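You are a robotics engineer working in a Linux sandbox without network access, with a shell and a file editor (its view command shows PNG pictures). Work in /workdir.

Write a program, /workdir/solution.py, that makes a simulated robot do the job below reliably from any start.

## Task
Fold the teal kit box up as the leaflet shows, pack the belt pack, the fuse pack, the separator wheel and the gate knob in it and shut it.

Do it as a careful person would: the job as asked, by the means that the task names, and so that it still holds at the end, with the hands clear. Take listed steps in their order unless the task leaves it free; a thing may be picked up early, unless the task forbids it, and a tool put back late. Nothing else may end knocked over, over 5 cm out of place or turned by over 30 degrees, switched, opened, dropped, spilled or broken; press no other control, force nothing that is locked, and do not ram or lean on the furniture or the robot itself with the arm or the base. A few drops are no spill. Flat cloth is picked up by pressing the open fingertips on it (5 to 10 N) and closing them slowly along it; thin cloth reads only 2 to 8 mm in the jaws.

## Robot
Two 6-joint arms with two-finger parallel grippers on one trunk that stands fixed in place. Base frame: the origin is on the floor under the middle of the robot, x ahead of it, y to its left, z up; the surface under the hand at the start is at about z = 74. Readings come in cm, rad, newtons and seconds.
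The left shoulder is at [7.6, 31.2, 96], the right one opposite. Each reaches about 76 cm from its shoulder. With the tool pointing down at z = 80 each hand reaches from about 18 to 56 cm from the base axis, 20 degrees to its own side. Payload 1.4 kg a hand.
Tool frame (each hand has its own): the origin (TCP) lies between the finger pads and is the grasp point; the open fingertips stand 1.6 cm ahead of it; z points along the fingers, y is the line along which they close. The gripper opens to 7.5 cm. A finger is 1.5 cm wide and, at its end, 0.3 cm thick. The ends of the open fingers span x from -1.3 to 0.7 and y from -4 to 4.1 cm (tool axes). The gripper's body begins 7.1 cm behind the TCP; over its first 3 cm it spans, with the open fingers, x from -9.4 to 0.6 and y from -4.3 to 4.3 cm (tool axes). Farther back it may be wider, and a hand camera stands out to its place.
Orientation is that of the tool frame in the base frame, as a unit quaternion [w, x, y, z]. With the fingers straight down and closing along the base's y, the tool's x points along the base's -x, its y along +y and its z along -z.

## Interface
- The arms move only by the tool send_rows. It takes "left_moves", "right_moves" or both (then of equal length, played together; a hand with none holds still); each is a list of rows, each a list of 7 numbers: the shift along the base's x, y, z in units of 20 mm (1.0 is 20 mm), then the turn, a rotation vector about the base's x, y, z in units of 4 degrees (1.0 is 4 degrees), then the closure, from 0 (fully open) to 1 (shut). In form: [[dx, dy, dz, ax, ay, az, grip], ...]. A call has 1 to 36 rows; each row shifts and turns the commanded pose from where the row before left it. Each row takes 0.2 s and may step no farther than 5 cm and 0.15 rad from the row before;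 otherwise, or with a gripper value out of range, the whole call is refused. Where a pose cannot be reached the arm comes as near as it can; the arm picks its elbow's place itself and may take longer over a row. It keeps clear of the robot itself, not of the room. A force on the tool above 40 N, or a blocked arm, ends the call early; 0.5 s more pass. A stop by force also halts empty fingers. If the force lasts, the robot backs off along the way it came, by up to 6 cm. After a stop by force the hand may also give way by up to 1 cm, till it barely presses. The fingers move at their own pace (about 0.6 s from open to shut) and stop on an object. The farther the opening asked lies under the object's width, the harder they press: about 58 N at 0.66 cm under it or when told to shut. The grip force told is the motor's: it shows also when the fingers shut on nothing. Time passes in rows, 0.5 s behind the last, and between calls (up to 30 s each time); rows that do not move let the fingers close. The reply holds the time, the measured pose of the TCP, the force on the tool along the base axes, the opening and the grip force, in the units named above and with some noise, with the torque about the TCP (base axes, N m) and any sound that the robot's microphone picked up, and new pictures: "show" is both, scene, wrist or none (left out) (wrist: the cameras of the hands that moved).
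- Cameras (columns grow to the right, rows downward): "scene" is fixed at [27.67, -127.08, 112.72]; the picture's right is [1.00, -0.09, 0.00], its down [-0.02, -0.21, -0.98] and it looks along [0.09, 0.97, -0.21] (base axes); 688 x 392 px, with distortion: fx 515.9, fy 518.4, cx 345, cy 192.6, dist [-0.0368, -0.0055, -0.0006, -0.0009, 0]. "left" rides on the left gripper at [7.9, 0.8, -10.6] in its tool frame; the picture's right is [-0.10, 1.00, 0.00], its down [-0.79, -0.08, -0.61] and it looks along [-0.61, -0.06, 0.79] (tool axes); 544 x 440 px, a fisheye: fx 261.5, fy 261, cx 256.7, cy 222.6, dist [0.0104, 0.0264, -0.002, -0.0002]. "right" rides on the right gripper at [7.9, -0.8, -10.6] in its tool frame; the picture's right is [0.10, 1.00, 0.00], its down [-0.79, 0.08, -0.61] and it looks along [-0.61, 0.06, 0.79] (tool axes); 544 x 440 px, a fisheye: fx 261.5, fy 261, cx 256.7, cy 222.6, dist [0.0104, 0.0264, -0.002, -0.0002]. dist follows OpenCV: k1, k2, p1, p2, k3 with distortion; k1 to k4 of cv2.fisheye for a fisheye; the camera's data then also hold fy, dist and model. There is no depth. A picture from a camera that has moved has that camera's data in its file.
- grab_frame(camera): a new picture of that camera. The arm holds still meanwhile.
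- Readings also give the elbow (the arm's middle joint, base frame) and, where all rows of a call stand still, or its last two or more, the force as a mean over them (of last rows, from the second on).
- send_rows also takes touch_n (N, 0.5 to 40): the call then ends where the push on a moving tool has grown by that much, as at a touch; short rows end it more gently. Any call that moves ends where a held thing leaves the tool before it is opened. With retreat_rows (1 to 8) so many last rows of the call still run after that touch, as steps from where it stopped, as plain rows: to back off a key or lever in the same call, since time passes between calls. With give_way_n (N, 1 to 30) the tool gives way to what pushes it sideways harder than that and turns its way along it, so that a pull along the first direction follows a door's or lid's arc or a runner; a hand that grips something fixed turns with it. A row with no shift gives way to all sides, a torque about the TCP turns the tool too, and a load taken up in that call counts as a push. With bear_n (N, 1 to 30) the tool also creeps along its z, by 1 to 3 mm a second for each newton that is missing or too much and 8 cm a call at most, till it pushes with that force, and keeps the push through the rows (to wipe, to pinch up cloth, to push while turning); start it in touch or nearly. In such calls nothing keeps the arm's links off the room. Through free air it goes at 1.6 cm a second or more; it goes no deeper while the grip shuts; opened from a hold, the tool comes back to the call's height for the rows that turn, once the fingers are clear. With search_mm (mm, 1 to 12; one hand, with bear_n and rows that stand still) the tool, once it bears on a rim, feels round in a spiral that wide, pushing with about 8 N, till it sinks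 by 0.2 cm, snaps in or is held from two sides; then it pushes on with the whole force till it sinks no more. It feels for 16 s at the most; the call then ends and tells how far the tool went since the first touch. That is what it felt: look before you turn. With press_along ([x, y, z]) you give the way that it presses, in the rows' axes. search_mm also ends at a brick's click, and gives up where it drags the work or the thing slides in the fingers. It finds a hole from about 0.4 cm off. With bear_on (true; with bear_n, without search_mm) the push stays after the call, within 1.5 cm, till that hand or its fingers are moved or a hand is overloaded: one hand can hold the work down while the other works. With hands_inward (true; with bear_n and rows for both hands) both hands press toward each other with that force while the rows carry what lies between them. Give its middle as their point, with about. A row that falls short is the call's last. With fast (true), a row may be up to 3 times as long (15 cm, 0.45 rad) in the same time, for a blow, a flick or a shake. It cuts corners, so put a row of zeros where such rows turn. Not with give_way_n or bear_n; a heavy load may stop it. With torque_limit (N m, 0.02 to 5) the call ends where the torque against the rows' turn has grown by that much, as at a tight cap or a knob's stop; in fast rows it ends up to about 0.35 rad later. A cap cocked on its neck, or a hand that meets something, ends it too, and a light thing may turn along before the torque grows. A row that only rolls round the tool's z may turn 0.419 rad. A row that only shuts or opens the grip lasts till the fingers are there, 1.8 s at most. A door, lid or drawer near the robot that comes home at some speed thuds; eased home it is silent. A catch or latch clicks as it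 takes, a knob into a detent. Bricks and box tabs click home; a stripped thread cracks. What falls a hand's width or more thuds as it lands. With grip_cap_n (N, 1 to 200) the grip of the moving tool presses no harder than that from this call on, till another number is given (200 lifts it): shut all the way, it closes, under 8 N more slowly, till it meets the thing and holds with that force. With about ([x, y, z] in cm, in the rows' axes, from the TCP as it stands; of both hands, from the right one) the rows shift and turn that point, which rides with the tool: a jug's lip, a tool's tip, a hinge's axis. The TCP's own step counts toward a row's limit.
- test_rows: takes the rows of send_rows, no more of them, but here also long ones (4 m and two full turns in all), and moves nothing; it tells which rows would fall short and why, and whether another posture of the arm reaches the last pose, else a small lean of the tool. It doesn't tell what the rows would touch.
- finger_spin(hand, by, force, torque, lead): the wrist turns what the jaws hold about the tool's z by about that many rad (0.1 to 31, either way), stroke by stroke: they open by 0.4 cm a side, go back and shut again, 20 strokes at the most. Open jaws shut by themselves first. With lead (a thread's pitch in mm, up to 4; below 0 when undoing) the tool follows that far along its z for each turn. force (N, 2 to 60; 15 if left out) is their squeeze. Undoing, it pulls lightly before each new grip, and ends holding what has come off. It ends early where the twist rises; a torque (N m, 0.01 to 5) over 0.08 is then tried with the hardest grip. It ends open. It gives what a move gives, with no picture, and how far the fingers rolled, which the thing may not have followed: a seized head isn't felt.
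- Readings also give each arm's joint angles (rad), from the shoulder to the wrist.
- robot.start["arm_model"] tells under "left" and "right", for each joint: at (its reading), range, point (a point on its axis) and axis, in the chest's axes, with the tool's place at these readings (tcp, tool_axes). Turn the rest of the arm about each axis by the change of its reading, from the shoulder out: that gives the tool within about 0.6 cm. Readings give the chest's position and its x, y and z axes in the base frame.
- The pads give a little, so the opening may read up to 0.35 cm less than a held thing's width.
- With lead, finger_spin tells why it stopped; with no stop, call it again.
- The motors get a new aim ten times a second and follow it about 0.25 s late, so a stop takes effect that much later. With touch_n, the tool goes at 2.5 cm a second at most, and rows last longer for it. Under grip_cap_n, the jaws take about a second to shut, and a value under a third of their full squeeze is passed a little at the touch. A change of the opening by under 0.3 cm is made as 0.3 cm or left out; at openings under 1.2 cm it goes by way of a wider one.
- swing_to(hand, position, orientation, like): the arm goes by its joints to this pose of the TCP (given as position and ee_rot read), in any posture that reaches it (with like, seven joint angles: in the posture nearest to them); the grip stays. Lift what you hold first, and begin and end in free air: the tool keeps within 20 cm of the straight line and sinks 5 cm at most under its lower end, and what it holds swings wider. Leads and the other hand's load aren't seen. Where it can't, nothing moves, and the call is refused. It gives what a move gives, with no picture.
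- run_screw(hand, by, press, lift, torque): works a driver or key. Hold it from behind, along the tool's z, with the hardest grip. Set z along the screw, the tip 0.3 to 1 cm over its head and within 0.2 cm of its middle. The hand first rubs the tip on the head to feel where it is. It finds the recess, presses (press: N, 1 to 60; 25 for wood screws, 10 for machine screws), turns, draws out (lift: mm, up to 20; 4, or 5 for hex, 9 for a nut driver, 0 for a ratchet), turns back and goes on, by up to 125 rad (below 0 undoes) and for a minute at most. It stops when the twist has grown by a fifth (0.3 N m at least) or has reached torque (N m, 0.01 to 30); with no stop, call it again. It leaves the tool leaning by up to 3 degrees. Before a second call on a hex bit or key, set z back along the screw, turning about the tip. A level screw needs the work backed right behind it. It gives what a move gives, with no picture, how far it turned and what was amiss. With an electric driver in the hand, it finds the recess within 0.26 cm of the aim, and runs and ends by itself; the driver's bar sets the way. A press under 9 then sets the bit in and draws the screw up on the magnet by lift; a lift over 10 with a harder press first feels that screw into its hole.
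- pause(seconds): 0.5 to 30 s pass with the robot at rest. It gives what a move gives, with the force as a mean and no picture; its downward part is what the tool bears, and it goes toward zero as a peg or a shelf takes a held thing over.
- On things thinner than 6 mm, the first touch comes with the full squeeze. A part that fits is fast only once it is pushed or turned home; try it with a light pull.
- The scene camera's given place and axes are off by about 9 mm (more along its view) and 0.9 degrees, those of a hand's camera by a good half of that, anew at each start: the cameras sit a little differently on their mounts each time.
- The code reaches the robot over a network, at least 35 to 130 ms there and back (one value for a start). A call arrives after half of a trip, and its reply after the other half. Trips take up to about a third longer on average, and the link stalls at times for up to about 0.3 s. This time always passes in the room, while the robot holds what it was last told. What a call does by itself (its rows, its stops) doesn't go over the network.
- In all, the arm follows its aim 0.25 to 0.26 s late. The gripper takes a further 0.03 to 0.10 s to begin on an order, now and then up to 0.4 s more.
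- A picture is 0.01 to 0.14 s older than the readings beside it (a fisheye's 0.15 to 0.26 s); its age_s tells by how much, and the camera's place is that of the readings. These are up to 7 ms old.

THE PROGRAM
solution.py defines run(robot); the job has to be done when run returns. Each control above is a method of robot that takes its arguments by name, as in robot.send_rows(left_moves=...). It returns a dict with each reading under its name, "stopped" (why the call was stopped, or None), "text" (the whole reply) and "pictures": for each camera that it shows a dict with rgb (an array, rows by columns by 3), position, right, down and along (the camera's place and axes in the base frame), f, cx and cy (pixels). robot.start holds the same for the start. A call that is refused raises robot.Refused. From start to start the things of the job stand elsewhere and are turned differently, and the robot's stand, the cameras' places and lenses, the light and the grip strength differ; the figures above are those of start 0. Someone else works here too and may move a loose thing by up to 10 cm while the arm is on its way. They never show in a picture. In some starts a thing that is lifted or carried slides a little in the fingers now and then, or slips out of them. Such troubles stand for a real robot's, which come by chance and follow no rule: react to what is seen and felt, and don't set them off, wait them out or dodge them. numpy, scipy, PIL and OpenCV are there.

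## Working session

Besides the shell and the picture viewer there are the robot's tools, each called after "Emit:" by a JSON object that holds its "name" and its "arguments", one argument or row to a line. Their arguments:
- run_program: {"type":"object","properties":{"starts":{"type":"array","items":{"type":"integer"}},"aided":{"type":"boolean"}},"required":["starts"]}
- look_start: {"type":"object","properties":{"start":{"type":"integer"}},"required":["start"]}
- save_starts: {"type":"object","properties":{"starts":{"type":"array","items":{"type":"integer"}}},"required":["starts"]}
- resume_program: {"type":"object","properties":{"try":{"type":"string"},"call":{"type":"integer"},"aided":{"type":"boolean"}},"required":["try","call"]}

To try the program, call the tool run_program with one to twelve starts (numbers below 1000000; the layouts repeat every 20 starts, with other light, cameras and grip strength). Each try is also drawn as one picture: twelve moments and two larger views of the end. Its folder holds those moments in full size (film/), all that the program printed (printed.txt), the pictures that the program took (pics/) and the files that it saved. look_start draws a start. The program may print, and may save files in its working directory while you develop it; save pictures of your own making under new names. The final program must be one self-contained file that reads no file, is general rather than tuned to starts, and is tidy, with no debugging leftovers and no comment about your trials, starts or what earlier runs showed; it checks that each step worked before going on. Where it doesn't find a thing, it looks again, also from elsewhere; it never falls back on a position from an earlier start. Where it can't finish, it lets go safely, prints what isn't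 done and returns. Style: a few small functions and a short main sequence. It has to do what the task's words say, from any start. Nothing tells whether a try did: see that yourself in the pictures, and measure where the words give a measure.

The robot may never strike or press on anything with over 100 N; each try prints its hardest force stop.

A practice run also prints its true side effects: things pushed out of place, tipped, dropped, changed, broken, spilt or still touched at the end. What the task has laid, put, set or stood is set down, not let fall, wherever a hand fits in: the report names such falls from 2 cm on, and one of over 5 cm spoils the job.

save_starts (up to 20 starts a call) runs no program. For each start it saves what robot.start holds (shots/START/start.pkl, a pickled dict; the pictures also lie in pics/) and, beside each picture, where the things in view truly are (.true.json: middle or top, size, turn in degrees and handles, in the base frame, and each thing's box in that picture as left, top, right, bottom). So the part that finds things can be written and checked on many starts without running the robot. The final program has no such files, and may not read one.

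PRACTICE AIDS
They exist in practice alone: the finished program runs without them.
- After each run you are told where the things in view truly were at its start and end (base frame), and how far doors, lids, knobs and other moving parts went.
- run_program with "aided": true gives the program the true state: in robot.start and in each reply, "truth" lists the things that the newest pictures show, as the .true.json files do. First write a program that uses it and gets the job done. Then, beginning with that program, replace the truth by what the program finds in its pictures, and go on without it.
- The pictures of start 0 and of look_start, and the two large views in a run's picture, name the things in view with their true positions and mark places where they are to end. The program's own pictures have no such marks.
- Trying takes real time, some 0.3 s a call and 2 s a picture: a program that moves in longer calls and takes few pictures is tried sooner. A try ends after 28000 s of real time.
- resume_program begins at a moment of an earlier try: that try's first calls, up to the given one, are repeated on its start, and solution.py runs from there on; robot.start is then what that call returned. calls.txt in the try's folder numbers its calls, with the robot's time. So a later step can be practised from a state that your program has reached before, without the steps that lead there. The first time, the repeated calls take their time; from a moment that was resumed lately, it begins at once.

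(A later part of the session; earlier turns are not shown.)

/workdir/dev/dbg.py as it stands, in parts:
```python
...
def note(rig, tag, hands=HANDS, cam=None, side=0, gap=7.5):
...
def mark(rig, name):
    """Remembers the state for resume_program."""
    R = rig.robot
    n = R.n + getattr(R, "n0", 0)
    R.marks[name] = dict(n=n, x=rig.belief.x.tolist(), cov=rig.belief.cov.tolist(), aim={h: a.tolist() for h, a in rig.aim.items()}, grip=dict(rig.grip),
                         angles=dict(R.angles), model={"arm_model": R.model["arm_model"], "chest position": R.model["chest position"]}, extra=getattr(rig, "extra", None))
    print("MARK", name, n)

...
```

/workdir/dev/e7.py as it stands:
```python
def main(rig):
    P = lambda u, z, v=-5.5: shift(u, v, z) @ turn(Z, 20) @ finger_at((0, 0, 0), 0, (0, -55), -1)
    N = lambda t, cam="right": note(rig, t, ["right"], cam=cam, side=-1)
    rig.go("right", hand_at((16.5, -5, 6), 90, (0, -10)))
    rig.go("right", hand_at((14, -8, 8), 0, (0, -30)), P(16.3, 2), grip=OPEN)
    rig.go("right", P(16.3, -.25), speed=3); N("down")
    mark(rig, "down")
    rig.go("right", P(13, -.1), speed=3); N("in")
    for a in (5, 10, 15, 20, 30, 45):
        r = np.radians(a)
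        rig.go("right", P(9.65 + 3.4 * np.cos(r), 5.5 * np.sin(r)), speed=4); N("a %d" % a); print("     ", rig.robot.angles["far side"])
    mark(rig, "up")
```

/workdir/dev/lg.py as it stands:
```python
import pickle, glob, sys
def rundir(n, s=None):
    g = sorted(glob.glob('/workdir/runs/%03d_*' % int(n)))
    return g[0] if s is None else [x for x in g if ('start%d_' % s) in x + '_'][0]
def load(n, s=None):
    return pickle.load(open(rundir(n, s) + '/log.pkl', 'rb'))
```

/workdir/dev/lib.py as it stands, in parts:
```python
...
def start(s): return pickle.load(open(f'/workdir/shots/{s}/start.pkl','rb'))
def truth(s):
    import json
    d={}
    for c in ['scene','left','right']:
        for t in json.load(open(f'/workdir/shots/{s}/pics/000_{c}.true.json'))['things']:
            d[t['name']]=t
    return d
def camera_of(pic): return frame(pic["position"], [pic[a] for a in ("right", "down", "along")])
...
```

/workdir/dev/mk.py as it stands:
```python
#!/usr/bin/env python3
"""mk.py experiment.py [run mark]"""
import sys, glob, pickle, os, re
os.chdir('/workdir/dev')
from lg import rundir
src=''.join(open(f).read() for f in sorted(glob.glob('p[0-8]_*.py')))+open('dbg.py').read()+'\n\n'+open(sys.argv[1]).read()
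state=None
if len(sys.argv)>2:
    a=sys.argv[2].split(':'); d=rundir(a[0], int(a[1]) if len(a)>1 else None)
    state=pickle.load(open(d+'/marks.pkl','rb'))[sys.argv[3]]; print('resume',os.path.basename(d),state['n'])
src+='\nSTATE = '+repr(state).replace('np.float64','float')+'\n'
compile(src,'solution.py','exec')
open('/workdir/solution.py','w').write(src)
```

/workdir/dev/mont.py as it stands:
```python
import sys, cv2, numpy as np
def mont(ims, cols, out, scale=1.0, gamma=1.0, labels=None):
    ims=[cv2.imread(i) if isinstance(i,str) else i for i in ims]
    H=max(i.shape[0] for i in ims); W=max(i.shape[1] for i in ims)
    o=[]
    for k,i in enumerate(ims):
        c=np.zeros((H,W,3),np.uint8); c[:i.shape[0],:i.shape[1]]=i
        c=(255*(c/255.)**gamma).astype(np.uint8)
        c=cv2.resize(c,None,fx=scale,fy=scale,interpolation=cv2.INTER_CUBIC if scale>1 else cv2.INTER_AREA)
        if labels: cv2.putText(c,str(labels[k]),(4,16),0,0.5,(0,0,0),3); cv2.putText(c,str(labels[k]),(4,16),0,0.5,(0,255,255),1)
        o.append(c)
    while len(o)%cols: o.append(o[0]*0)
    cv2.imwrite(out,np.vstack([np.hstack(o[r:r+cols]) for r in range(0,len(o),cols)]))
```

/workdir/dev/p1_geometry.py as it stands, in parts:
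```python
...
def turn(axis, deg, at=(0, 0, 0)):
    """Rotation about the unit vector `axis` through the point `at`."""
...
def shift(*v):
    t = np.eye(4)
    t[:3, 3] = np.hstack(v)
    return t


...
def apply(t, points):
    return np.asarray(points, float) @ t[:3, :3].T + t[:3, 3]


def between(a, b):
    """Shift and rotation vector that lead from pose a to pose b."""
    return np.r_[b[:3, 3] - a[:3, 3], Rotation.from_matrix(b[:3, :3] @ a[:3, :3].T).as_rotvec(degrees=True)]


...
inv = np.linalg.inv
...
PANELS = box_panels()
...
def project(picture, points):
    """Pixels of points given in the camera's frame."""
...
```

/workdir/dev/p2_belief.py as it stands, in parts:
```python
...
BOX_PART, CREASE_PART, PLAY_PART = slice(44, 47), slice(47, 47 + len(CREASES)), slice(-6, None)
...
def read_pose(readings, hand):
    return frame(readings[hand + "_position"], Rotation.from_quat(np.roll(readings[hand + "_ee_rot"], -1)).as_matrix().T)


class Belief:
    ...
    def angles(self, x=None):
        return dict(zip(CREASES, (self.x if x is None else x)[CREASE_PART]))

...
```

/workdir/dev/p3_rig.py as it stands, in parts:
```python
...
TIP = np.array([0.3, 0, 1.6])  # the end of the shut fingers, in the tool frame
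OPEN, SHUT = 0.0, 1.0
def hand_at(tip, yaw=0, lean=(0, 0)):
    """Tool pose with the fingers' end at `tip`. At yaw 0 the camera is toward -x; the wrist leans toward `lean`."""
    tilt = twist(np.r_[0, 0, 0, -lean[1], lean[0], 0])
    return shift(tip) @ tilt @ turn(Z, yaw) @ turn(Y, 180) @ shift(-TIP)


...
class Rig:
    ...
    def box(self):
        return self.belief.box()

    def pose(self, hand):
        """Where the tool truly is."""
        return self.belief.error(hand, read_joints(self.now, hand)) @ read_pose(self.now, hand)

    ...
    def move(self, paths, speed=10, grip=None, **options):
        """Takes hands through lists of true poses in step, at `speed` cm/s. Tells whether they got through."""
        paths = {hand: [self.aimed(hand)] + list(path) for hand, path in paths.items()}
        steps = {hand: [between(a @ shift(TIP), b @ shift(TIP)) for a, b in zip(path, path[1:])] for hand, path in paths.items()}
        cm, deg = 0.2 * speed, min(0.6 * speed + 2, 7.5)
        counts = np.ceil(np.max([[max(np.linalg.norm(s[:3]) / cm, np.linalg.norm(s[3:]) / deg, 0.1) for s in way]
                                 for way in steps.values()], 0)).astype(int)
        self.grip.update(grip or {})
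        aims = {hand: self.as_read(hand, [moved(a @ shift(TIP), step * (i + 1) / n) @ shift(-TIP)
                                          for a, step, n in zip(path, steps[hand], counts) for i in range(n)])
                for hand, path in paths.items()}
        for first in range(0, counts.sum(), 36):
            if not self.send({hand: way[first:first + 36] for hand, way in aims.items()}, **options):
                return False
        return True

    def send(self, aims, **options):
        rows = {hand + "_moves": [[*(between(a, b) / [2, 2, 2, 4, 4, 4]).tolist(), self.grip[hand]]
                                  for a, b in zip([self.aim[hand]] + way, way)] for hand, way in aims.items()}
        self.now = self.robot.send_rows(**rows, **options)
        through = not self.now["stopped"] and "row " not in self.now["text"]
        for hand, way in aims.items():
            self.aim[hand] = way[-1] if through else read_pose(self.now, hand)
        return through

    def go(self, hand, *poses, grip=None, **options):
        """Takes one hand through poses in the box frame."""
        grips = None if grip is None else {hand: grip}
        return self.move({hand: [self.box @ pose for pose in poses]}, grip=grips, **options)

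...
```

```bash
cd /workdir/dev; sed -i 's/turn(Z, 20)/turn(Z, 10)/; s/P(16.3, 2)/P(16.0, 2)/; s/P(16.3, -.25)/P(16.0, -.25)/' e7.py; ./mk.py e7.py 5 down
```

```text
resume 005_start2 35
```

Emit:
{"name": "resume_program", "arguments": {
  "try": "005_start2",
  "call": 35,
  "aided": true
}}

```text
start 2: the program ran to its end; ended at 55 s after 18 calls; force stops 0; side effects: kit box is still touched; picture: runs/013_start2/film.png
truly, at the start (base frame, cm): teal kit box middle [35.8, -1.5, 74.1], turned -3.0 degrees; belt pack middle [41.7, 39.2, 74.9], turned 58.0 degrees; teal kit box inside top [35.8, -1.3, 74.3], turned -3.0 degrees; fuse pack middle [33.6, 51.9, 74.8], turned 39.0 degrees; separator wheel middle [38.2, -34.1, 74.9], turned 90.0 degrees; gate knob middle [55.0, -11.4, 75.0], turned -49.0 degrees; teal kit box lid middle [37.1, 19.8, 74.1], turned to 0.0 degrees (shut 90.0, open 0.0); teal kit box lid flap middle [37.7, 29.7, 74.1], turned to 0.0 degrees (shut 90.0, open 0.0); teal kit box right lid wing middle [48.4, 19.4, 74.1], turned to 0.0 degrees (shut 90.0, open 0.0); teal kit box left lid wing middle [25.8, 20.8, 74.1], turned to 0.0 degrees (shut 90.0, open 0.0); teal kit box back wall middle [36.5, 9.4, 74.1], turned to -0.0 degrees (shut 90.0, open 0.0); teal kit box left front ear middle [22.8, -11.5, 74.1], turned to -0.0 degrees (shut 90.0, open 0.0); teal kit box left side middle [23.4, -0.8, 74.1], turned to 0.0 degrees (shut 90.0, open 0.0); teal kit box right back ear middle [48.8, 8.5, 74.1], turned to 0.0 degrees (shut 90.0, open 0.0); teal kit box left back ear middle [24.1, 10.0, 74.1], turned to 0.0 degrees (shut 90.0, open 0.0); teal kit box front wall middle [35.2, -12.4, 74.1], turned to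 -0.0 degrees (shut 90.0, open 0.0)
truly, at the end (base frame, cm): teal kit box middle [35.8, -1.7, 74.1], turned -3.0 degrees; belt pack middle [41.7, 39.2, 74.9], turned 58.0 degrees; teal kit box inside top [35.8, -1.5, 74.3], turned -3.0 degrees; fuse pack middle [33.6, 51.9, 74.8], turned 39.0 degrees; separator wheel middle [38.2, -34.1, 74.9], turned 90.0 degrees; gate knob middle [52.5, -11.2, 75.0], turned -49.0 degrees; teal kit box back wall middle [36.4, 9.2, 74.1], turned to 0.1 degrees (shut 90.0, open 0.0); teal kit box right side middle [48.2, -2.4, 74.2], turned to 0.1 degrees (shut 90.0, open 0.0); teal kit box right front ear middle [47.5, -13.2, 74.2], turned to -0.0 degrees (shut 90.0, open 0.0); teal kit box left side middle [23.4, -1.0, 74.2], turned to 0.1 degrees (shut 90.0, open 0.0); teal kit box right back ear middle [48.8, 8.3, 74.2], turned to 0.1 degrees (shut 90.0, open 0.0); teal kit box left back ear middle [24.0, 9.8, 74.2], turned to 0.1 degrees (shut 90.0, open 0.0); teal kit box front wall middle [35.1, -12.6, 74.2], turned to -0.0 degrees (shut 90.0, open 0.0); teal kit box lid middle [37.0, 19.6, 74.2], turned to -0.1 degrees (shut 90.0, open 0.0); teal kit box wall top middle [34.9, -15.7, 74.2], turned to -0.0 degrees (shut 90.0, open 0.0); teal kit box inner wall middle [34.8, -18.7, 74.2], turned to -0.0 degrees (shut 90.0, open 0.0)
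truly, parts that move: teal kit box lid turns from 90 (shut) to 0 (open) degrees: 0 at the start, -0.1 to 0 on the way, -0.1 at the end; teal kit box lid flap turns from 90 (shut) to 0 (open) degrees: 0 at the start, 0 to 0 on the way, 0 at the end; teal kit box right lid wing turns from 90 (shut) to 0 (open) degrees: 0 at the start, 0 to 0 on the way, 0 at the end; teal kit box left lid wing turns from 90 (shut) to 0 (open) degrees: 0 at the start, 0 to 0 on the way, 0 at the end; teal kit box back wall turns from 90 (shut) to 0 (open) degrees: -0 at the start, -0 to 0.1 on the way, 0.1 at the end; teal kit box left front ear turns from 90 (shut) to 0 (open) degrees: -0 at the start, -0 to -0 on the way, -0 at the end; teal kit box left side turns from 90 (shut) to 0 (open) degrees: 0 at the start, 0 to 0.1 on the way, 0.1 at the end; teal kit box right back ear turns from 90 (shut) to 0 (open) degrees: 0 at the start, 0 to 0.1 on the way, 0.1 at the end
 38 down       r [15.8  -5.38  0.52] off [-0.14  0.16  0.77] F [-8. -2.  7.] |  ([35.8, -1.6, 74.1], -3.0, 0)
MARK down 39
 40 in         r [13.4  -5.09  0.54] off [0.45 0.42 0.63] F [ 7. -0.  4.] |  ([35.8, -1.7, 74.1], -3.0, 0)
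 42 a 5        r [13.39 -5.11  0.63] off [0.36 0.38 0.14] F [ 7.  0. -0.] |  ([35.8, -1.7, 74.1], -3.0, 0)
      0.1
 44 a 10       r [13.07 -5.36  0.73] off [ 0.06  0.13 -0.23] F [ 7.  1. -3.] |  ([35.8, -1.7, 74.1], -3.0, 0)
      0.1
 46 a 15       r [13.02 -5.45  1.06] off [ 0.06  0.03 -0.36] F [ 8.  0. -3.] |  ([35.8, -1.7, 74.1], -3.0, 0)
      0.1
 48 a 20       r [12.99 -5.4   1.52] off [ 0.12  0.08 -0.36] F [ 7. -0. -2.] |  ([35.8, -1.7, 74.1], -3.0, 0)
      0.1
 50 a 30       r [12.69 -5.44  2.51] off [ 0.08  0.04 -0.23] F [ 6. -0. -2.] |  ([35.8, -1.7, 74.1], -3.0, 0)
      0.1
 52 a 45       r [12.22 -5.43  3.62] off [ 0.14  0.05 -0.27] F [ 7.  0. -4.] |  ([35.8, -1.7, 74.1], -3.0, 0)
      0.1
MARK up 53
```

```bash
cd /workdir/dev; cat > t5.py <<'E'
from lib import *
ims=[]
for s in range(20):
    T=truth(s); b=T['teal kit box']; B=shift(b['centre'])@turn(Z,b['yaw'])
    print(s,b['centre'][:2],b['yaw'],*[f"{n[:4]}{apply(inv(B),T[n]['centre'])[:2].round().astype(int)}" if n in T else n+'?' for n in ('belt pack','fuse pack','separator wheel','gate knob')], [k for k in T if not k.startswith(('teal','belt','fuse','separ','gate'))])
    # top view from scene camera + both hand cameras
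    S=start(s); gx,gy=np.meshgrid(np.arange(90,5,-.3),np.arange(60,-65,-.3),indexing='ij'); G=np.stack([gx,gy,np.full_like(gx,74)],-1)
    pic=S['pictures']['scene']; px=project(pic,apply(inv(camera_of(pic)),G)).astype(np.float32)
    im=cv2.remap(np.ascontiguousarray(pic['rgb'][...,::-1]),px[...,0],px[...,1],cv2.INTER_LINEAR)
    f=lambda p:(int((60-p[1])/.3),int((90-p[0])/.3))
    for *_,o in PANELS.values():
        cv2.polylines(im,[np.int32([f(p) for p in apply(B,np.c_[o,np.zeros(len(o))])])],True,(0,0,255))
    for n in ('belt pack','fuse pack','separator wheel','gate knob'):
        if n in T: cv2.circle(im,f(T[n]['centre']),8,(255,0,255),2)
    cv2.rectangle(im,f((17,45)),f((0,-45)),(0,255,255))
    ims.append(im)
mont(ims,4,'/workdir/pics/a.png',1,1,list(range(20)))
E
python3 t5.py
```

```text
0 [32.0, 1.9] 17.0 belt[31 20] fuse[16 41] sepa[ 13 -45] gate[ -7 -36] []
1 [36.7, 0.5] 12.0 belt[21 26] fuse[12 41] sepa[ 14 -33] gate[  2 -31] []
2 [35.8, -1.5] -3.0 belt[ 4 41] fuse[-5 53] sepa[  4 -32] gate[20 -9] []
3 [35.6, -0.3] 27.0 belt[25 25] fuse[15 31] sepa[ -3 -27] gate[ -7 -37] []
4 [33.3, -13.9] -15.0 belt[17 42] fuse[-11  39] sepa[ 33 -13] gate[ -2 -35] []
5 [46.4, -11.5] 38.0 belt[40 33] fuse[30 13] sepa[ -8 -36] gate[-27 -17] []
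6 [44.1, -11.1] -16.0 belt[-8 48] fuse[-26  36] sepa[  5 -29] gate[ 23 -19] []
7 [33.8, -2.8] 13.0 belt[37 35] fuse[16 32] sepa[-12 -33] gate[  3 -39] []
8 [38.4, -5.7] -29.0 belt[-1 47] fuse[-30  28] sepa[ 28 -17] gate[  8 -25] []
9 [38.0, -16.5] -13.0 belt[-1 52] fuse[ 7 41] sepa[ 19 -17] gate[ 13 -21] []
10 [47.8, 1.0] 16.0 belt[27 22] fuse[ 8 39] sepa[-19 -39] gate[-10 -29] []
11 [35.7, -9.3] 33.0 belt[33 22] fuse[23 26] sepa[ -6 -39] gate[-28 -26] []
12 [45.2, -8.7] -13.0 belt[ 5 45] fuse[-14  39] sepa[ 13 -32] gate[ 16 -18] []
13 [45.7, -13.4] -7.0 belt[ 2 53] fuse[-19  40] sepa[22 -8] gate[  4 -27] []
14 [37.0, -19.0] -12.0 belt[19 52] fuse[-3 39] sepa[ 14 -32] gate[ 19 -19] []
15 [39.1, -5.3] 9.0 belt[28 28] fuse[26 15] sepa[  4 -30] gate[ -7 -41] []
16 [41.7, -8.7] -18.0 belt[-18  43] fuse[ 3 41] sepa[  8 -29] gate[ 27 -28] []
17 [35.7, -16.3] 5.0 belt[11 49] fuse[34 34] sepa[  1 -29] gate[  9 -27] []
18 [33.5, -0.5] -16.0 belt[ 6 48] fuse[-13  42] sepa[ 21 -33] gate[ 21 -20] []
19 [38.2, -8.0] 26.0 belt[39 24] fuse[19 35] sepa[ 13 -24] gate[-19 -16] []
```

View /workdir/pics/a.png

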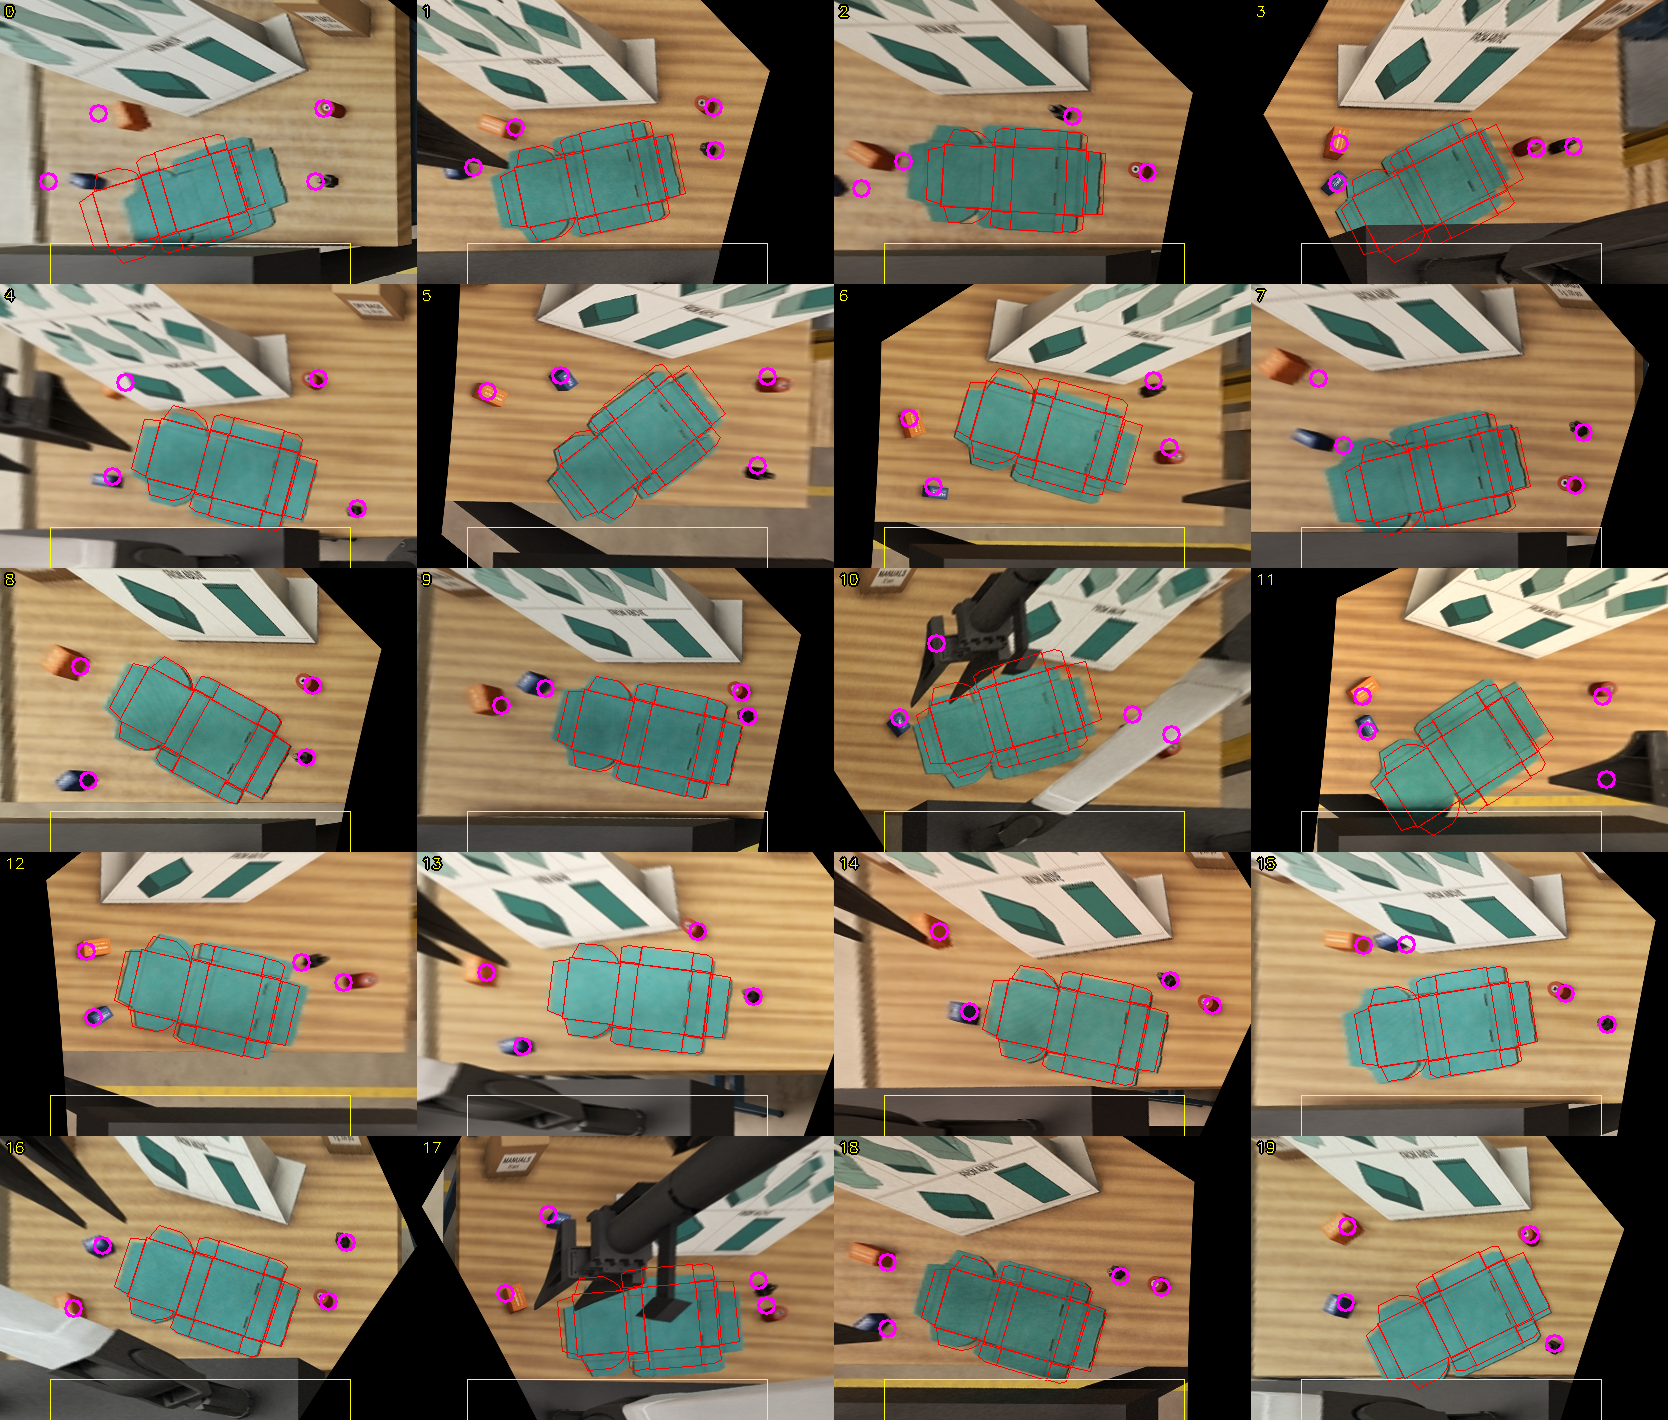

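```bash
cd /workdir/dev; cat > e8.py <<'E'
def state(rig, tag):
    R = rig.robot
    R.grab_frame(camera="right")
    g = rig.now["right_grip_width"]
    T = inv(rig.box) @ rig.pose("right")
    i, o = apply(T, TIP + [0, g / 2 + .15, 0]), apply(T, TIP - [0, g / 2 + .15, 0])
    a = R.angles["far side"]
    print("%3d %-8s t %.1f in %s out %s w %.2f gf %.0f F %s | a %.1f edge z %.2f slip %.2f" % (R.n + R.n0, tag, rig.now["time_s"], i[::2], o[::2], g, rig.now["right_finger_force"],
          np.round(rig.box[:3, :3].T @ rig.now["right_force"]), a, 5.5 * np.sin(np.radians(a)), o[2] - 5.5 * np.sin(np.radians(a))))

def pinch(rig, cap, rolls, speed, press=1.2):
    H = lambda u, z, lean=4: hand_at((u, -3, z), 90, (lean, -15))
    rig.go("right", H(12.3, 2), grip=OPEN)
    rig.go("right", H(12.3, -.3), speed=4)
    rig.go("right", H(10.6, -.3), speed=4); state(rig, "in")
    rig.go("right", H(11.3, -press), speed=4); state(rig, "press")
    rig.go("right", H(11.3, -press), grip=SHUT, grip_cap_n=cap); state(rig, "shut")
    for r in rolls:
        rig.go("right", shift(0, 0, -press) @ turn(-Y, r, (8.3, 0, 0)) @ H(11.3, 0), speed=speed); state(rig, "roll %d" % r)
    rig.go("right", shift(0, 0, .5) @ turn(-Y, r, (8.3, 0, 0)) @ H(11.8, 0), grip=OPEN, grip_cap_n=200)
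    rig.go("right", H(12.3, 7)); state(rig, "free")
    return rig.robot.angles["far side"] > 5

def main(rig):
    rig.go("left", hand_at((0, 4, 4), 0, (0, 20)), hand_at((0, 25, 10), 0, (0, 20)))
    rig.go("right", hand_at((14, -5, 4), 90, (0, -10)))
    mark(rig, "clear")
    pinch(rig, 12, (3, 6, 9, 12, 16, 20, 28), 3) or pinch(rig, 12, (30,), 10) or pinch(rig, 22, (30,), 10, 1.6)
    mark(rig, "up")
E
./mk.py e8.py 5 down
```

```text
resume 005_start2 35
```

Emit:
{"name": "resume_program", "arguments": {
  "try": "005_start2",
  "call": 35,
  "aided": true
}}

```text
start 2: the program ran to its end; ended at 67 s after 27 calls; force stops 0; side effects: none; picture: runs/014_start2/film.png
truly, at the start (base frame, cm): teal kit box middle [35.8, -1.5, 74.1], turned -3.0 degrees; belt pack middle [41.7, 39.2, 74.9], turned 58.0 degrees; teal kit box inside top [35.8, -1.3, 74.3], turned -3.0 degrees; fuse pack middle [33.6, 51.9, 74.8], turned 39.0 degrees; separator wheel middle [38.2, -34.1, 74.9], turned 90.0 degrees; gate knob middle [55.0, -11.4, 75.0], turned -49.0 degrees; teal kit box lid middle [37.1, 19.8, 74.1], turned to 0.0 degrees (shut 90.0, open 0.0); teal kit box lid flap middle [37.7, 29.7, 74.1], turned to 0.0 degrees (shut 90.0, open 0.0); teal kit box right lid wing middle [48.4, 19.4, 74.1], turned to 0.0 degrees (shut 90.0, open 0.0); teal kit box left lid wing middle [25.8, 20.8, 74.1], turned to 0.0 degrees (shut 90.0, open 0.0); teal kit box back wall middle [36.5, 9.4, 74.1], turned to -0.0 degrees (shut 90.0, open 0.0); teal kit box left front ear middle [22.8, -11.5, 74.1], turned to -0.0 degrees (shut 90.0, open 0.0); teal kit box left side middle [23.4, -0.8, 74.1], turned to 0.0 degrees (shut 90.0, open 0.0); teal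 kit box right back ear middle [48.8, 8.5, 74.1], turned to 0.0 degrees (shut 90.0, open 0.0); teal kit box left back ear middle [24.1, 10.0, 74.1], turned to 0.0 degrees (shut 90.0, open 0.0); teal kit box front wall middle [35.2, -12.4, 74.1], turned to -0.0 degrees (shut 90.0, open 0.0)
truly, at the end (base frame, cm): teal kit box middle [35.9, -1.4, 74.1], turned -3.0 degrees; belt pack middle [41.7, 39.2, 74.9], turned 58.0 degrees; teal kit box inside top [35.9, -1.2, 74.3], turned -3.0 degrees; fuse pack middle [33.6, 51.9, 74.8], turned 39.0 degrees; separator wheel middle [38.2, -34.1, 74.9], turned 90.0 degrees; gate knob middle [55.0, -11.4, 75.0], turned -49.0 degrees; teal kit box right side middle [48.3, -2.0, 74.5], turned to 6.8 degrees (shut 90.0, open 0.0); teal kit box right front ear middle [47.7, -12.7, 74.5], turned to 0.0 degrees (shut 90.0, open 0.0); teal kit box lid middle [36.9, 19.9, 74.1], turned to -0.0 degrees (shut 90.0, open 0.0); teal kit box lid flap middle [37.4, 29.9, 74.1], turned to -0.0 degrees (shut 90.0, open 0.0); teal kit box right lid wing middle [48.3, 19.7, 74.2], turned to 0.0 degrees (shut 90.0, open 0.0); teal kit box right back ear middle [48.8, 8.7, 74.5], turned to 0.1 degrees (shut 90.0, open 0.0); teal kit box left lid wing middle [25.7, 20.8, 74.1], turned to -0.0 degrees (shut 90.0, open 0.0); teal kit box front wall middle [35.3, -12.3, 74.2], turned to 0.0 degrees (shut 90.0, open 0.0); teal kit box back wall middle [36.4, 9.5, 74.1], turned to -0.0 degrees (shut 90.0, open 0.0); teal kit box wall top middle [35.2, -15.4, 74.2], turned to -0.0 degrees (shut 90.0, open 0.0)
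truly, parts that move: teal kit box lid turns from 90 (shut) to 0 (open) degrees: 0 at the start, -0.1 to 0 on the way, -0 at the end; teal kit box lid flap turns from 90 (shut) to 0 (open) degrees: 0 at the start, 0 to 0 on the way, -0 at the end; teal kit box right lid wing turns from 90 (shut) to 0 (open) degrees: 0 at the start, 0 to 0 on the way, 0 at the end; teal kit box left lid wing turns from 90 (shut) to 0 (open) degrees: 0 at the start, 0 to 0 on the way, -0 at the end; teal kit box back wall turns from 90 (shut) to 0 (open) degrees: -0 at the start, -0 to 0.1 on the way, -0 at the end; teal kit box left front ear turns from 90 (shut) to 0 (open) degrees: -0 at the start, -0 to -0 on the way, -0 at the end; teal kit box left side turns from 90 (shut) to 0 (open) degrees: 0 at the start, 0 to 0.1 on the way, 0.1 at the end; teal kit box right back ear turns from 90 (shut) to 0 (open) degrees: 0 at the start, 0 to 0.1 on the way, 0.1 at the end
MARK clear 37
 41 in       t 47.7 in [7.86 0.1 ] out [15.64 -0.08] w 7.48 gf 0 F [ 5. -1.  6.] | a 0.1 edge z 0.01 slip -0.09
 43 press    t 48.9 in [ 7.9  -0.07] out [15.69 -0.4 ] w 7.50 gf 0 F [-5. -3. 15.] | a 0.1 edge z 0.01 slip -0.41
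 45 shut     t 54.7 in [ 8.6 -0.1] out [15.14 -0.4 ] w 6.24 gf 10 F [ 3.  0. 16.] | a 0.0 edge z 0.00 slip -0.40
 47 roll 3   t 55.7 in [ 8.51 -0.1 ] out [15.05 -0.13] w 6.24 gf 9 F [ 5. -0. 18.] | a 2.7 edge z 0.26 slip -0.39
 49 roll 6   t 57.0 in [ 8.51 -0.09] out [15.03  0.24] w 6.22 gf 8 F [ 4. -1. 18.] | a 6.6 edge z 0.63 slip -0.39
 51 roll 9   t 58.0 in [ 8.5  -0.07] out [14.98  0.59] w 6.22 gf 8 F [ 4. -2. 17.] | a 10.1 edge z 0.96 slip -0.37
 53 roll 12  t 59.5 in [ 8.61 -0.12] out [14.91  0.94] w 6.09 gf 10 F [-1. -4. 18.] | a 13.8 edge z 1.31 slip -0.37
 55 roll 16  t 60.8 in [ 8.65 -0.08] out [14.84  1.35] w 6.05 gf 8 F [ 0. -2. 20.] | a 17.8 edge z 1.68 slip -0.33
 57 roll 20  t 62.6 in [ 8.8  -0.07] out [14.69  1.8 ] w 5.88 gf 8 F [-0. -1. 20.] | a 22.6 edge z 2.11 slip -0.31
 59 roll 28  t 64.5 in [9.59 0.06] out [13.47  1.94] w 4.01 gf 0 F [-5. -4. 13.] | a 6.8 edge z 0.65 slip 1.29
 62 free     t 67.0 in [9.78 7.03] out [17.58  6.97] w 7.50 gf 0 F [-5. -2.  1.] | a 6.8 edge z 0.65 slip 6.32
MARK up 62
```

```bash
cd /workdir/dev; python3 - <<'E'
s=open('p3_rig.py').read()
s=s.replace('''        self.grip.update(grip or {})
        aims =''','''        grips = {hand: np.broadcast_to((grip or {}).get(hand, self.grip[hand]), len(counts)).repeat(counts) for hand in paths}
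        aims =''').replace('''            if not self.send({hand: way[first:first + 36] for hand, way in aims.items()}, **options):''',
'''            part = slice(first, first + 36)
            if not self.send({hand: (aims[hand][part], grips[hand][part]) for hand in paths}, **options):''')
s=s.replace('''    def send(self, aims, **options):
        rows = {hand + "_moves": [[*(between(a, b) / [2, 2, 2, 4, 4, 4]).tolist(), self.grip[hand]]
                                  for a, b in zip([self.aim[hand]] + way, way)] for hand, way in aims.items()}''',
'''    def send(self, aims, **options):
        rows = {hand + "_moves": [[*(between(a, b) / [2, 2, 2, 4, 4, 4]).tolist(), float(grip)]
                                  for a, b, grip in zip([self.aim[hand]] + way, way, grips)]
                for hand, (way, grips) in aims.items()}''').replace('''        for hand, way in aims.items():
            self.aim[hand] = way[-1] if through else read_pose(self.now, hand)''','''        for hand, (way, grips) in aims.items():
            self.aim[hand], self.grip[hand] = way[-1] if through else read_pose(self.now, hand), grips[-1]''')
open('p3_rig.py','w').write(s)
E
sed -n '1,9p' e8.py > e9.py; cat >> e9.py <<'E'

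def pinch(rig, press=1.3):
    H = lambda u, z, lean=4: hand_at((u, -3, z), 90, (lean, -15))
    rig.go("right", H(12.3, 2), grip=OPEN)
    rig.go("right", H(12.3, -.3), H(10.6, -.3), H(11.0, -press), speed=5); state(rig, "press")
    poses, grips = [], []
    for th, a in ((0, 1.4), (0, 1.1), (7, .9), (14, .75), (21, .6), (28, .45), (35, .35), (42, .25), (49, .15), (56, .1)):
        e = np.array([a + 5.5 * np.cos(np.radians(th)), 5.5 * np.sin(np.radians(th)) - .15])
        c = np.linalg.norm(e); rho = np.degrees(np.arctan2(e[1], e[0]) - np.arcsin(.2 / c))
        gap = c - .3
        poses.append(shift(9.65 - a - .8, -3, .15 - press) @ turn(-Y, rho) @ hand_at((gap / 2, 0, 0), 90, (0, -15))); grips.append(1 - gap / 7.5)
    print(7.5 * (1 - np.array(grips)))
    rig.go("right", *poses[:2], grip=grips[:2], speed=10); state(rig, "shut")
    rig.go("right", *poses[2:], grip=grips[2:], speed=10); state(rig, "rolled")
    rig.go("right", shift(0, 0, press + .3) @ poses[-1], grip=OPEN)
    rig.go("right", H(12.3, 8)); state(rig, "free")
    return rig.robot.angles["far side"] > 12

def main(rig):
    pinch(rig) or pinch(rig)
    mark(rig, "set")
    rig.go("left", hand_at((-5, 10, 8), -90, (0, 15)), hand_at((-5, 2, 2), -90, (0, 15)))
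    rig.go("left", hand_at((-5, 2, -1), -90, (0, 15)), speed=4)
    S = lambda u, z, l=0: hand_at((u, -3, z), 90, (l, -15))
    rig.go("right", S(16, 5), S(16, .3), grip=SHUT)
    def at(a, r=4): return S(9.65 + r * np.cos(np.radians(a)) + .4 * np.sin(np.radians(a)), r * np.sin(np.radians(a)) - .3 * np.cos(np.radians(a)))
    N = lambda t: note(rig, t, ["right"], cam="right scene")
    rig.go("right", S(13, .8), at(30, 3.2), at(50, 3.2), at(70, 3.5), at(90), speed=5); N("90")
    for a in (110, 130, 150, 165, 180):
        rig.go("right", at(a), speed=4); N("%d" % a)
    rig.go("right", at(150), at(120), at(90), S(12, 7), speed=5); N("free")
    mark(rig, "over")
    rig.go("right", S(7, 7), S(7, 3.5), speed=8)
    for a in (70, 45, 20):
        rig.go("right", at(a + 25), at(a + 12), speed=5); N("back %d" % a)
        rig.go("right", at(a + 40), at(110), speed=5); N("free")
E
./mk.py e9.py 14 clear
```

```text
resume 014_start2 37
```

Emit:
{"name": "resume_program", "arguments": {
  "try": "014_start2",
  "call": 37,
  "aided": true
}}

```text
start 2: the program ran to its end; ended at 96 s after 63 calls; force stops 1, the hardest at 40 N; side effects: kit box is still touched; kit box right side is still touched; picture: runs/015_start2/film.png
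truly, at the start (base frame, cm): teal kit box middle [35.8, -1.5, 74.1], turned -3.0 degrees; belt pack middle [41.7, 39.2, 74.9], turned 58.0 degrees; teal kit box inside top [35.8, -1.3, 74.3], turned -3.0 degrees; fuse pack middle [33.6, 51.9, 74.8], turned 39.0 degrees; separator wheel middle [38.2, -34.1, 74.9], turned 90.0 degrees; gate knob middle [55.0, -11.4, 75.0], turned -49.0 degrees; teal kit box lid middle [37.1, 19.8, 74.1], turned to 0.0 degrees (shut 90.0, open 0.0); teal kit box lid flap middle [37.7, 29.7, 74.1], turned to 0.0 degrees (shut 90.0, open 0.0); teal kit box right lid wing middle [48.4, 19.4, 74.1], turned to 0.0 degrees (shut 90.0, open 0.0); teal kit box left lid wing middle [25.8, 20.8, 74.1], turned to 0.0 degrees (shut 90.0, open 0.0); teal kit box back wall middle [36.5, 9.4, 74.1], turned to -0.0 degrees (shut 90.0, open 0.0); teal kit box left front ear middle [22.8, -11.5, 74.1], turned to -0.0 degrees (shut 90.0, open 0.0); teal kit box left side middle [23.4, -0.8, 74.1], turned to 0.0 degrees (shut 90.0, open 0.0); teal kit box right back ear middle [48.8, 8.5, 74.1], turned to 0.0 degrees (shut 90.0, open 0.0); teal kit box left back ear middle [24.1, 10.0, 74.1], turned to 0.0 degrees (shut 90.0, open 0.0); teal kit box front wall middle [35.2, -12.4, 74.1], turned to -0.0 degrees (shut 90.0, open 0.0)
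truly, at the end (base frame, cm): teal kit box middle [35.2, -0.7, 74.1], turned -5.0 degrees; belt pack middle [41.7, 39.2, 74.9], turned 58.0 degrees; teal kit box inside top [35.2, -0.5, 74.3], turned -5.0 degrees; fuse pack middle [33.6, 51.9, 74.8], turned 39.0 degrees; separator wheel middle [38.2, -34.1, 74.9], turned 90.0 degrees; gate knob middle [55.0, -11.4, 75.0], turned -49.0 degrees; teal kit box right side middle [44.2, -1.4, 76.8], turned to 102.6 degrees (shut 90.0, open 0.0); teal kit box right front ear middle [43.3, -12.1, 76.8], turned to 0.0 degrees (shut 90.0, open 0.0); teal kit box left side middle [22.8, 0.4, 74.1], turned to 0.1 degrees (shut 90.0, open 0.0); teal kit box back wall middle [36.1, 10.2, 74.1], turned to 0.1 degrees (shut 90.0, open 0.0); teal kit box front wall middle [34.3, -11.6, 74.2], turned to 0.0 degrees (shut 90.0, open 0.0); teal kit box left back ear middle [23.7, 11.1, 74.2], turned to 0.1 degrees (shut 90.0, open 0.0); teal kit box left front ear middle [22.0, -10.4, 74.2], turned to 0.0 degrees (shut 90.0, open 0.0); teal kit box wall top middle [34.1, -14.6, 74.2], turned to -0.0 degrees (shut 90.0, open 0.0); teal kit box right back ear middle [45.1, 9.3, 76.8], turned to 0.2 degrees (shut 90.0, open 0.0); teal kit box inner wall middle [33.8, -17.7, 74.2], turned to -0.0 degrees (shut 90.0, open 0.0)
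truly, parts that move: teal kit box lid turns from 90 (shut) to 0 (open) degrees: 0 at the start, -0.1 to 0 on the way, 0 at the end; teal kit box lid flap turns from 90 (shut) to 0 (open) degrees: 0 at the start, 0 to 0 on the way, -0 at the end; teal kit box right lid wing turns from 90 (shut) to 0 (open) degrees: 0 at the start, 0 to 0.1 on the way, 0.1 at the end; teal kit box left lid wing turns from 90 (shut) to 0 (open) degrees: 0 at the start, 0 to 0 on the way, -0 at the end; teal kit box back wall turns from 90 (shut) to 0 (open) degrees: -0 at the start, -0 to 0.1 on the way, 0.1 at the end; teal kit box left front ear turns from 90 (shut) to 0 (open) degrees: -0 at the start, -0 to -0 on the way, 0 at the end; teal kit box left side turns from 90 (shut) to 0 (open) degrees: 0 at the start, 0 to 0.1 on the way, 0.1 at the end; teal kit box right back ear turns from 90 (shut) to 0 (open) degrees: 0 at the start, 0 to 0.2 on the way, 0.2 at the end
slip -0.61
 54 rolled   t 61.8 in [9.23 0.01] out [12.31  4.24] w 4.94 gf 0 F [-4. -3. 14.] | a 16.3 edge z 1.54 slip 2.70
 57 free     t 65.1 in [9.01 7.64] out [16.78  7.23] w 7.48 gf 0 F [-5. -2.  1.] | a 16.3 edge z 1.54 slip 5.68
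MARK set 57
 61 90         r [11.49 -3.07  3.5 ] off [ 1.44 -0.17 -0.51] F [9. 2. 0.] | fasi=65 ([35.2, -0.7, 74.1], -5.0, 0)
 64 110        r [10.34 -3.06  3.81] off [ 1.71 -0.14 -0.05] F [8. 1. 6.] | fasi=78 ([35.2, -0.7, 74.1], -5.0, 0)
 67 130        r [ 8.34 -3.08  2.79] off [ 0.95 -0.15 -0.47] F [8. 2. 2.] | fasi=102 ([35.2, -0.7, 74.1], -5.0, 0)
   ! 33 None ['right hand out of reach, approached as far as the arm can: row 1 (row 1: the arm would meet the other arm; short by 0.5 cm and 0.0 rad)']
 70 150        r [ 8.26 -3.03  2.71] off [0. 0. 0.] F [8. 1. 2.] | fasi=103 ([35.2, -0.7, 74.1], -5.0, 0)
   ! 36 None ['right hand out of reach, approached as far as the arm can: row 1 (row 1: the arm would meet the other arm; short by 0.7 cm and 0.017 rad)']
 73 165        r [ 8.25 -3.03  2.71] off [0. 0. 0.] F [7. 1. 2.] | fasi=103 ([35.2, -0.7, 74.1], -5.0, 0)
   ! 39 None ['right hand out of reach, approached as far as the arm can: row 1 (row 1: the arm would meet the other arm; short by 0.7 cm and 0.0 rad)']
 76 180        r [ 8.25 -3.03  2.71] off [0. 0. 0.] F [6. 0. 2.] | fasi=103 ([35.2, -0.7, 74.1], -5.0, 0)
   ! 42 None ['right hand out of reach, approached as far as the arm can: row 1 (row 1: the arm would meet the other arm; short by 0.9 cm and 0.017 rad)']
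 79 free       r [ 8.24 -3.03  2.71] off [0. 0. 0.] F [7. 1. 1.] | fasi=103 ([35.2, -0.7, 74.1], -5.0, 0)
MARK over 81
   ! 45 None ['right hand out of reach, approached as far as the arm can: row 1 (row 1: the arm would meet the other arm; short by 1.5 cm and 0.017 rad)']
 83 back 70    r [ 9.67 -3.08  3.82] off [-0.96 -0.05 -0.1 ] F [-4. -3.  1.] | fasi=87 ([35.2, -0.7, 74.1], -5.0, 0)
 86 free       r [ 8.16 -3.13  3.53] off [-0.52 -0.13 -0.34] F [8. 3. 0.] | fasi=103 ([35.2, -0.7, 74.1], -5.0, 0)
 89 back 45    r [11.08 -3.18  3.24] off [-1.1  -0.13  0.04] F [-4. -3.  2.] | fasi=72 ([35.2, -0.7, 74.1], -5.0, 0)
 92 free       r [ 8.24 -3.18  3.49] off [-0.45 -0.19 -0.37] F [ 8.  2. -2.] | fasi=102 ([35.2, -0.7, 74.1], -5.0, 0)
 95 back 20    r [11.98 -3.27  1.87] off [-1.3  -0.22  0.01] F [-5. -3.  2.] | fasi=65 ([35.2, -0.7, 74.1], -5.0, 0)
 98 free       r [ 8.17 -3.25  3.48] off [-0.51 -0.25 -0.37] F [ 8.  1. -2.] | fasi=103 ([35.2, -0.7, 74.1], -5.0, 0)
```

```bash
cd /workdir/dev; head -12 ../runs/015_start2/printed.txt | cut -c1-250; python3 -c "
from mont import mont
import glob, cv2
P='/workdir/runs/015_start2/pics/'
f=sorted(glob.glob(P+'*_scene.png')); r=sorted(glob.glob(P+'*_right.png'))
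print(len(f),len(r))
g=[cv2.resize(cv2.imread(x)[40:300,150:470],None,fx=1.7,fy=1.7) for x in (f[1],f[3],f[-1])]+[r[2],r[3],r[7]]
mont(g,3,'/workdir/pics/a.png',1.0,0.8)
"
```

```text
 40 press    t 47.2 in [ 7.95 -0.15] out [15.72 -0.43] w 7.48 gf 0 F [-0. -4. 18.] | a 0.1 edge z 0.01 slip -0.44
[6.6  6.3  6.08 5.9  5.72 5.54 5.41 5.29 5.19 5.13]
 42 shut     t 48.4 in [ 8.15 -0.13] out [14.96 -0.31] w 6.51 gf 12 F [ 2. -4. 19.] | a 1.2 edge z 0.12 slip -0.42
   ! 6 stopped in row 9 (right hand): the force on the tool passed its limit at 40 N (the readings are from after the stop); the commanded pose is now the measured one ['stopped in row 9 (right hand): the force on the tool passed its limit at 40 N (t
 44 rolled   t 50.8 in [9.68 0.34] out [13.91  4.13] w 5.38 gf 0 F [ 1.  1. -1.] | a 0.5 edge z 0.05 slip 4.08
 47 free     t 54.5 in [8.98 7.73] out [16.75  7.33] w 7.48 gf 0 F [-6. -3.  1.] | a 0.5 edge z 0.05 slip 7.28
 50 press    t 58.0 in [ 7.31 -0.04] out [15.01 -0.61] w 7.43 gf 0 F [-1. -2. 26.] | a 0.5 edge z 0.05 slip -0.66
[6.6  6.3  6.08 5.9  5.72 5.54 5.41 5.29 5.19 5.13]
 52 shut     t 59.2 in [ 8.14 -0.25] out [14.75 -0.56] w 6.32 gf 0 F [ 2. -3. 23.] | a 0.5 edge z 0.05 slip -0.61
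 54 rolled   t 61.8 in [9.23 0.01] out [12.31  4.24] w 4.94 gf 0 F [-4. -3. 14.] | a 16.3 edge z 1.54 slip 2.70
 57 free     t 65.1 in [9.01 7.64] out [16.78  7.23] w 7.48 gf 0 F [-5. -2.  1.] | a 16.3 edge z 1.54 slip 5.68
MARK set 57
13 21
```

View /workdir/pics/a.png

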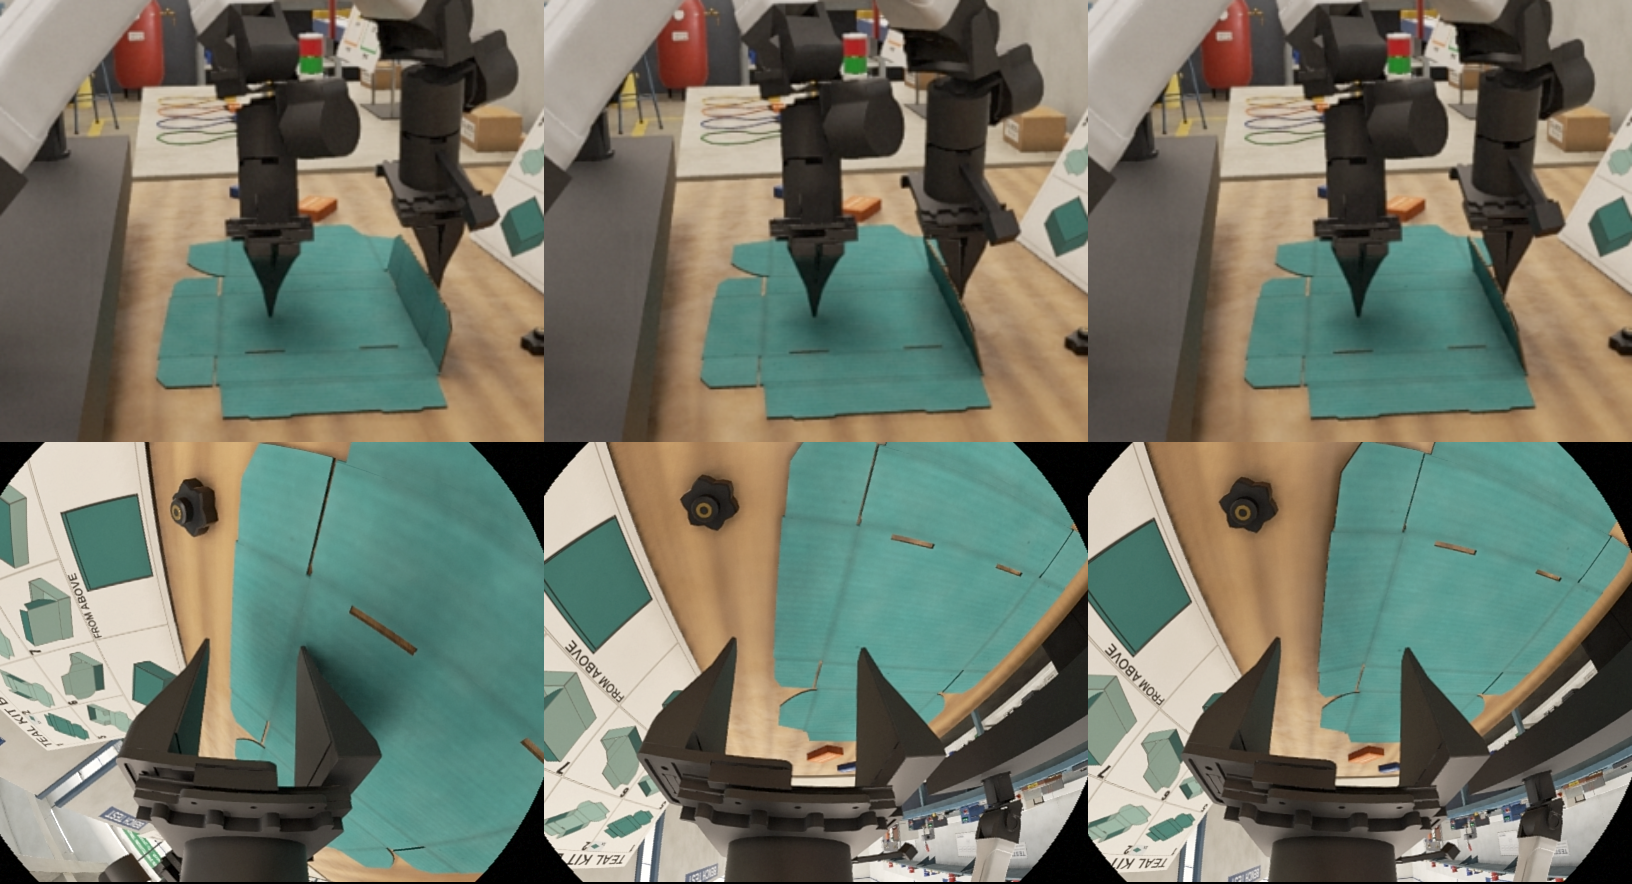

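```bash
cd /workdir/dev; cat > e10.py <<'E'
def main(rig):
    rig.belief.x[BOX_PART] += [-.6, .8, -1.5]
    S = lambda u, z, l=0: hand_at((u, -3, z), 90, (l, -20))
    rig.go("right", S(10, 4), S(13, 4), speed=5)
    rig.go("left", hand_at((-5, 2, 3), -90, (0, 15)), hand_at((-2, 5, 3), -20, (-10, 30)))
    rig.go("left", hand_at((-2, 5, -1), -20, (-10, 30)), speed=4)
    def at(a, r=4): return S(9.65 + r * np.cos(np.radians(a)) + .4 * np.sin(np.radians(a)), r * np.sin(np.radians(a)) - .3 * np.cos(np.radians(a)))
    N = lambda t: note(rig, t, ["right"], cam="right")
    N("free")
    rig.go("right", at(70), at(90), at(110), speed=5); N("110")
    for a in (130, 150, 165, 180):
        rig.go("right", at(a), speed=4); N("%d" % a)
    rig.go("right", at(150), at(120), at(90), at(60), S(12, 7), speed=5); N("free")
    mark(rig, "over")
    rig.go("right", S(7, 7), S(7, 3.5), speed=8)
    for a in (60, 40, 20):
        rig.go("right", at(a + 25), at(a + 2), speed=5); N("back %d" % a)
        rig.go("right", at(a + 40), at(115), speed=5); N("free")
E
./mk.py e10.py 15 over
```

```text
resume 015_start2 81
```

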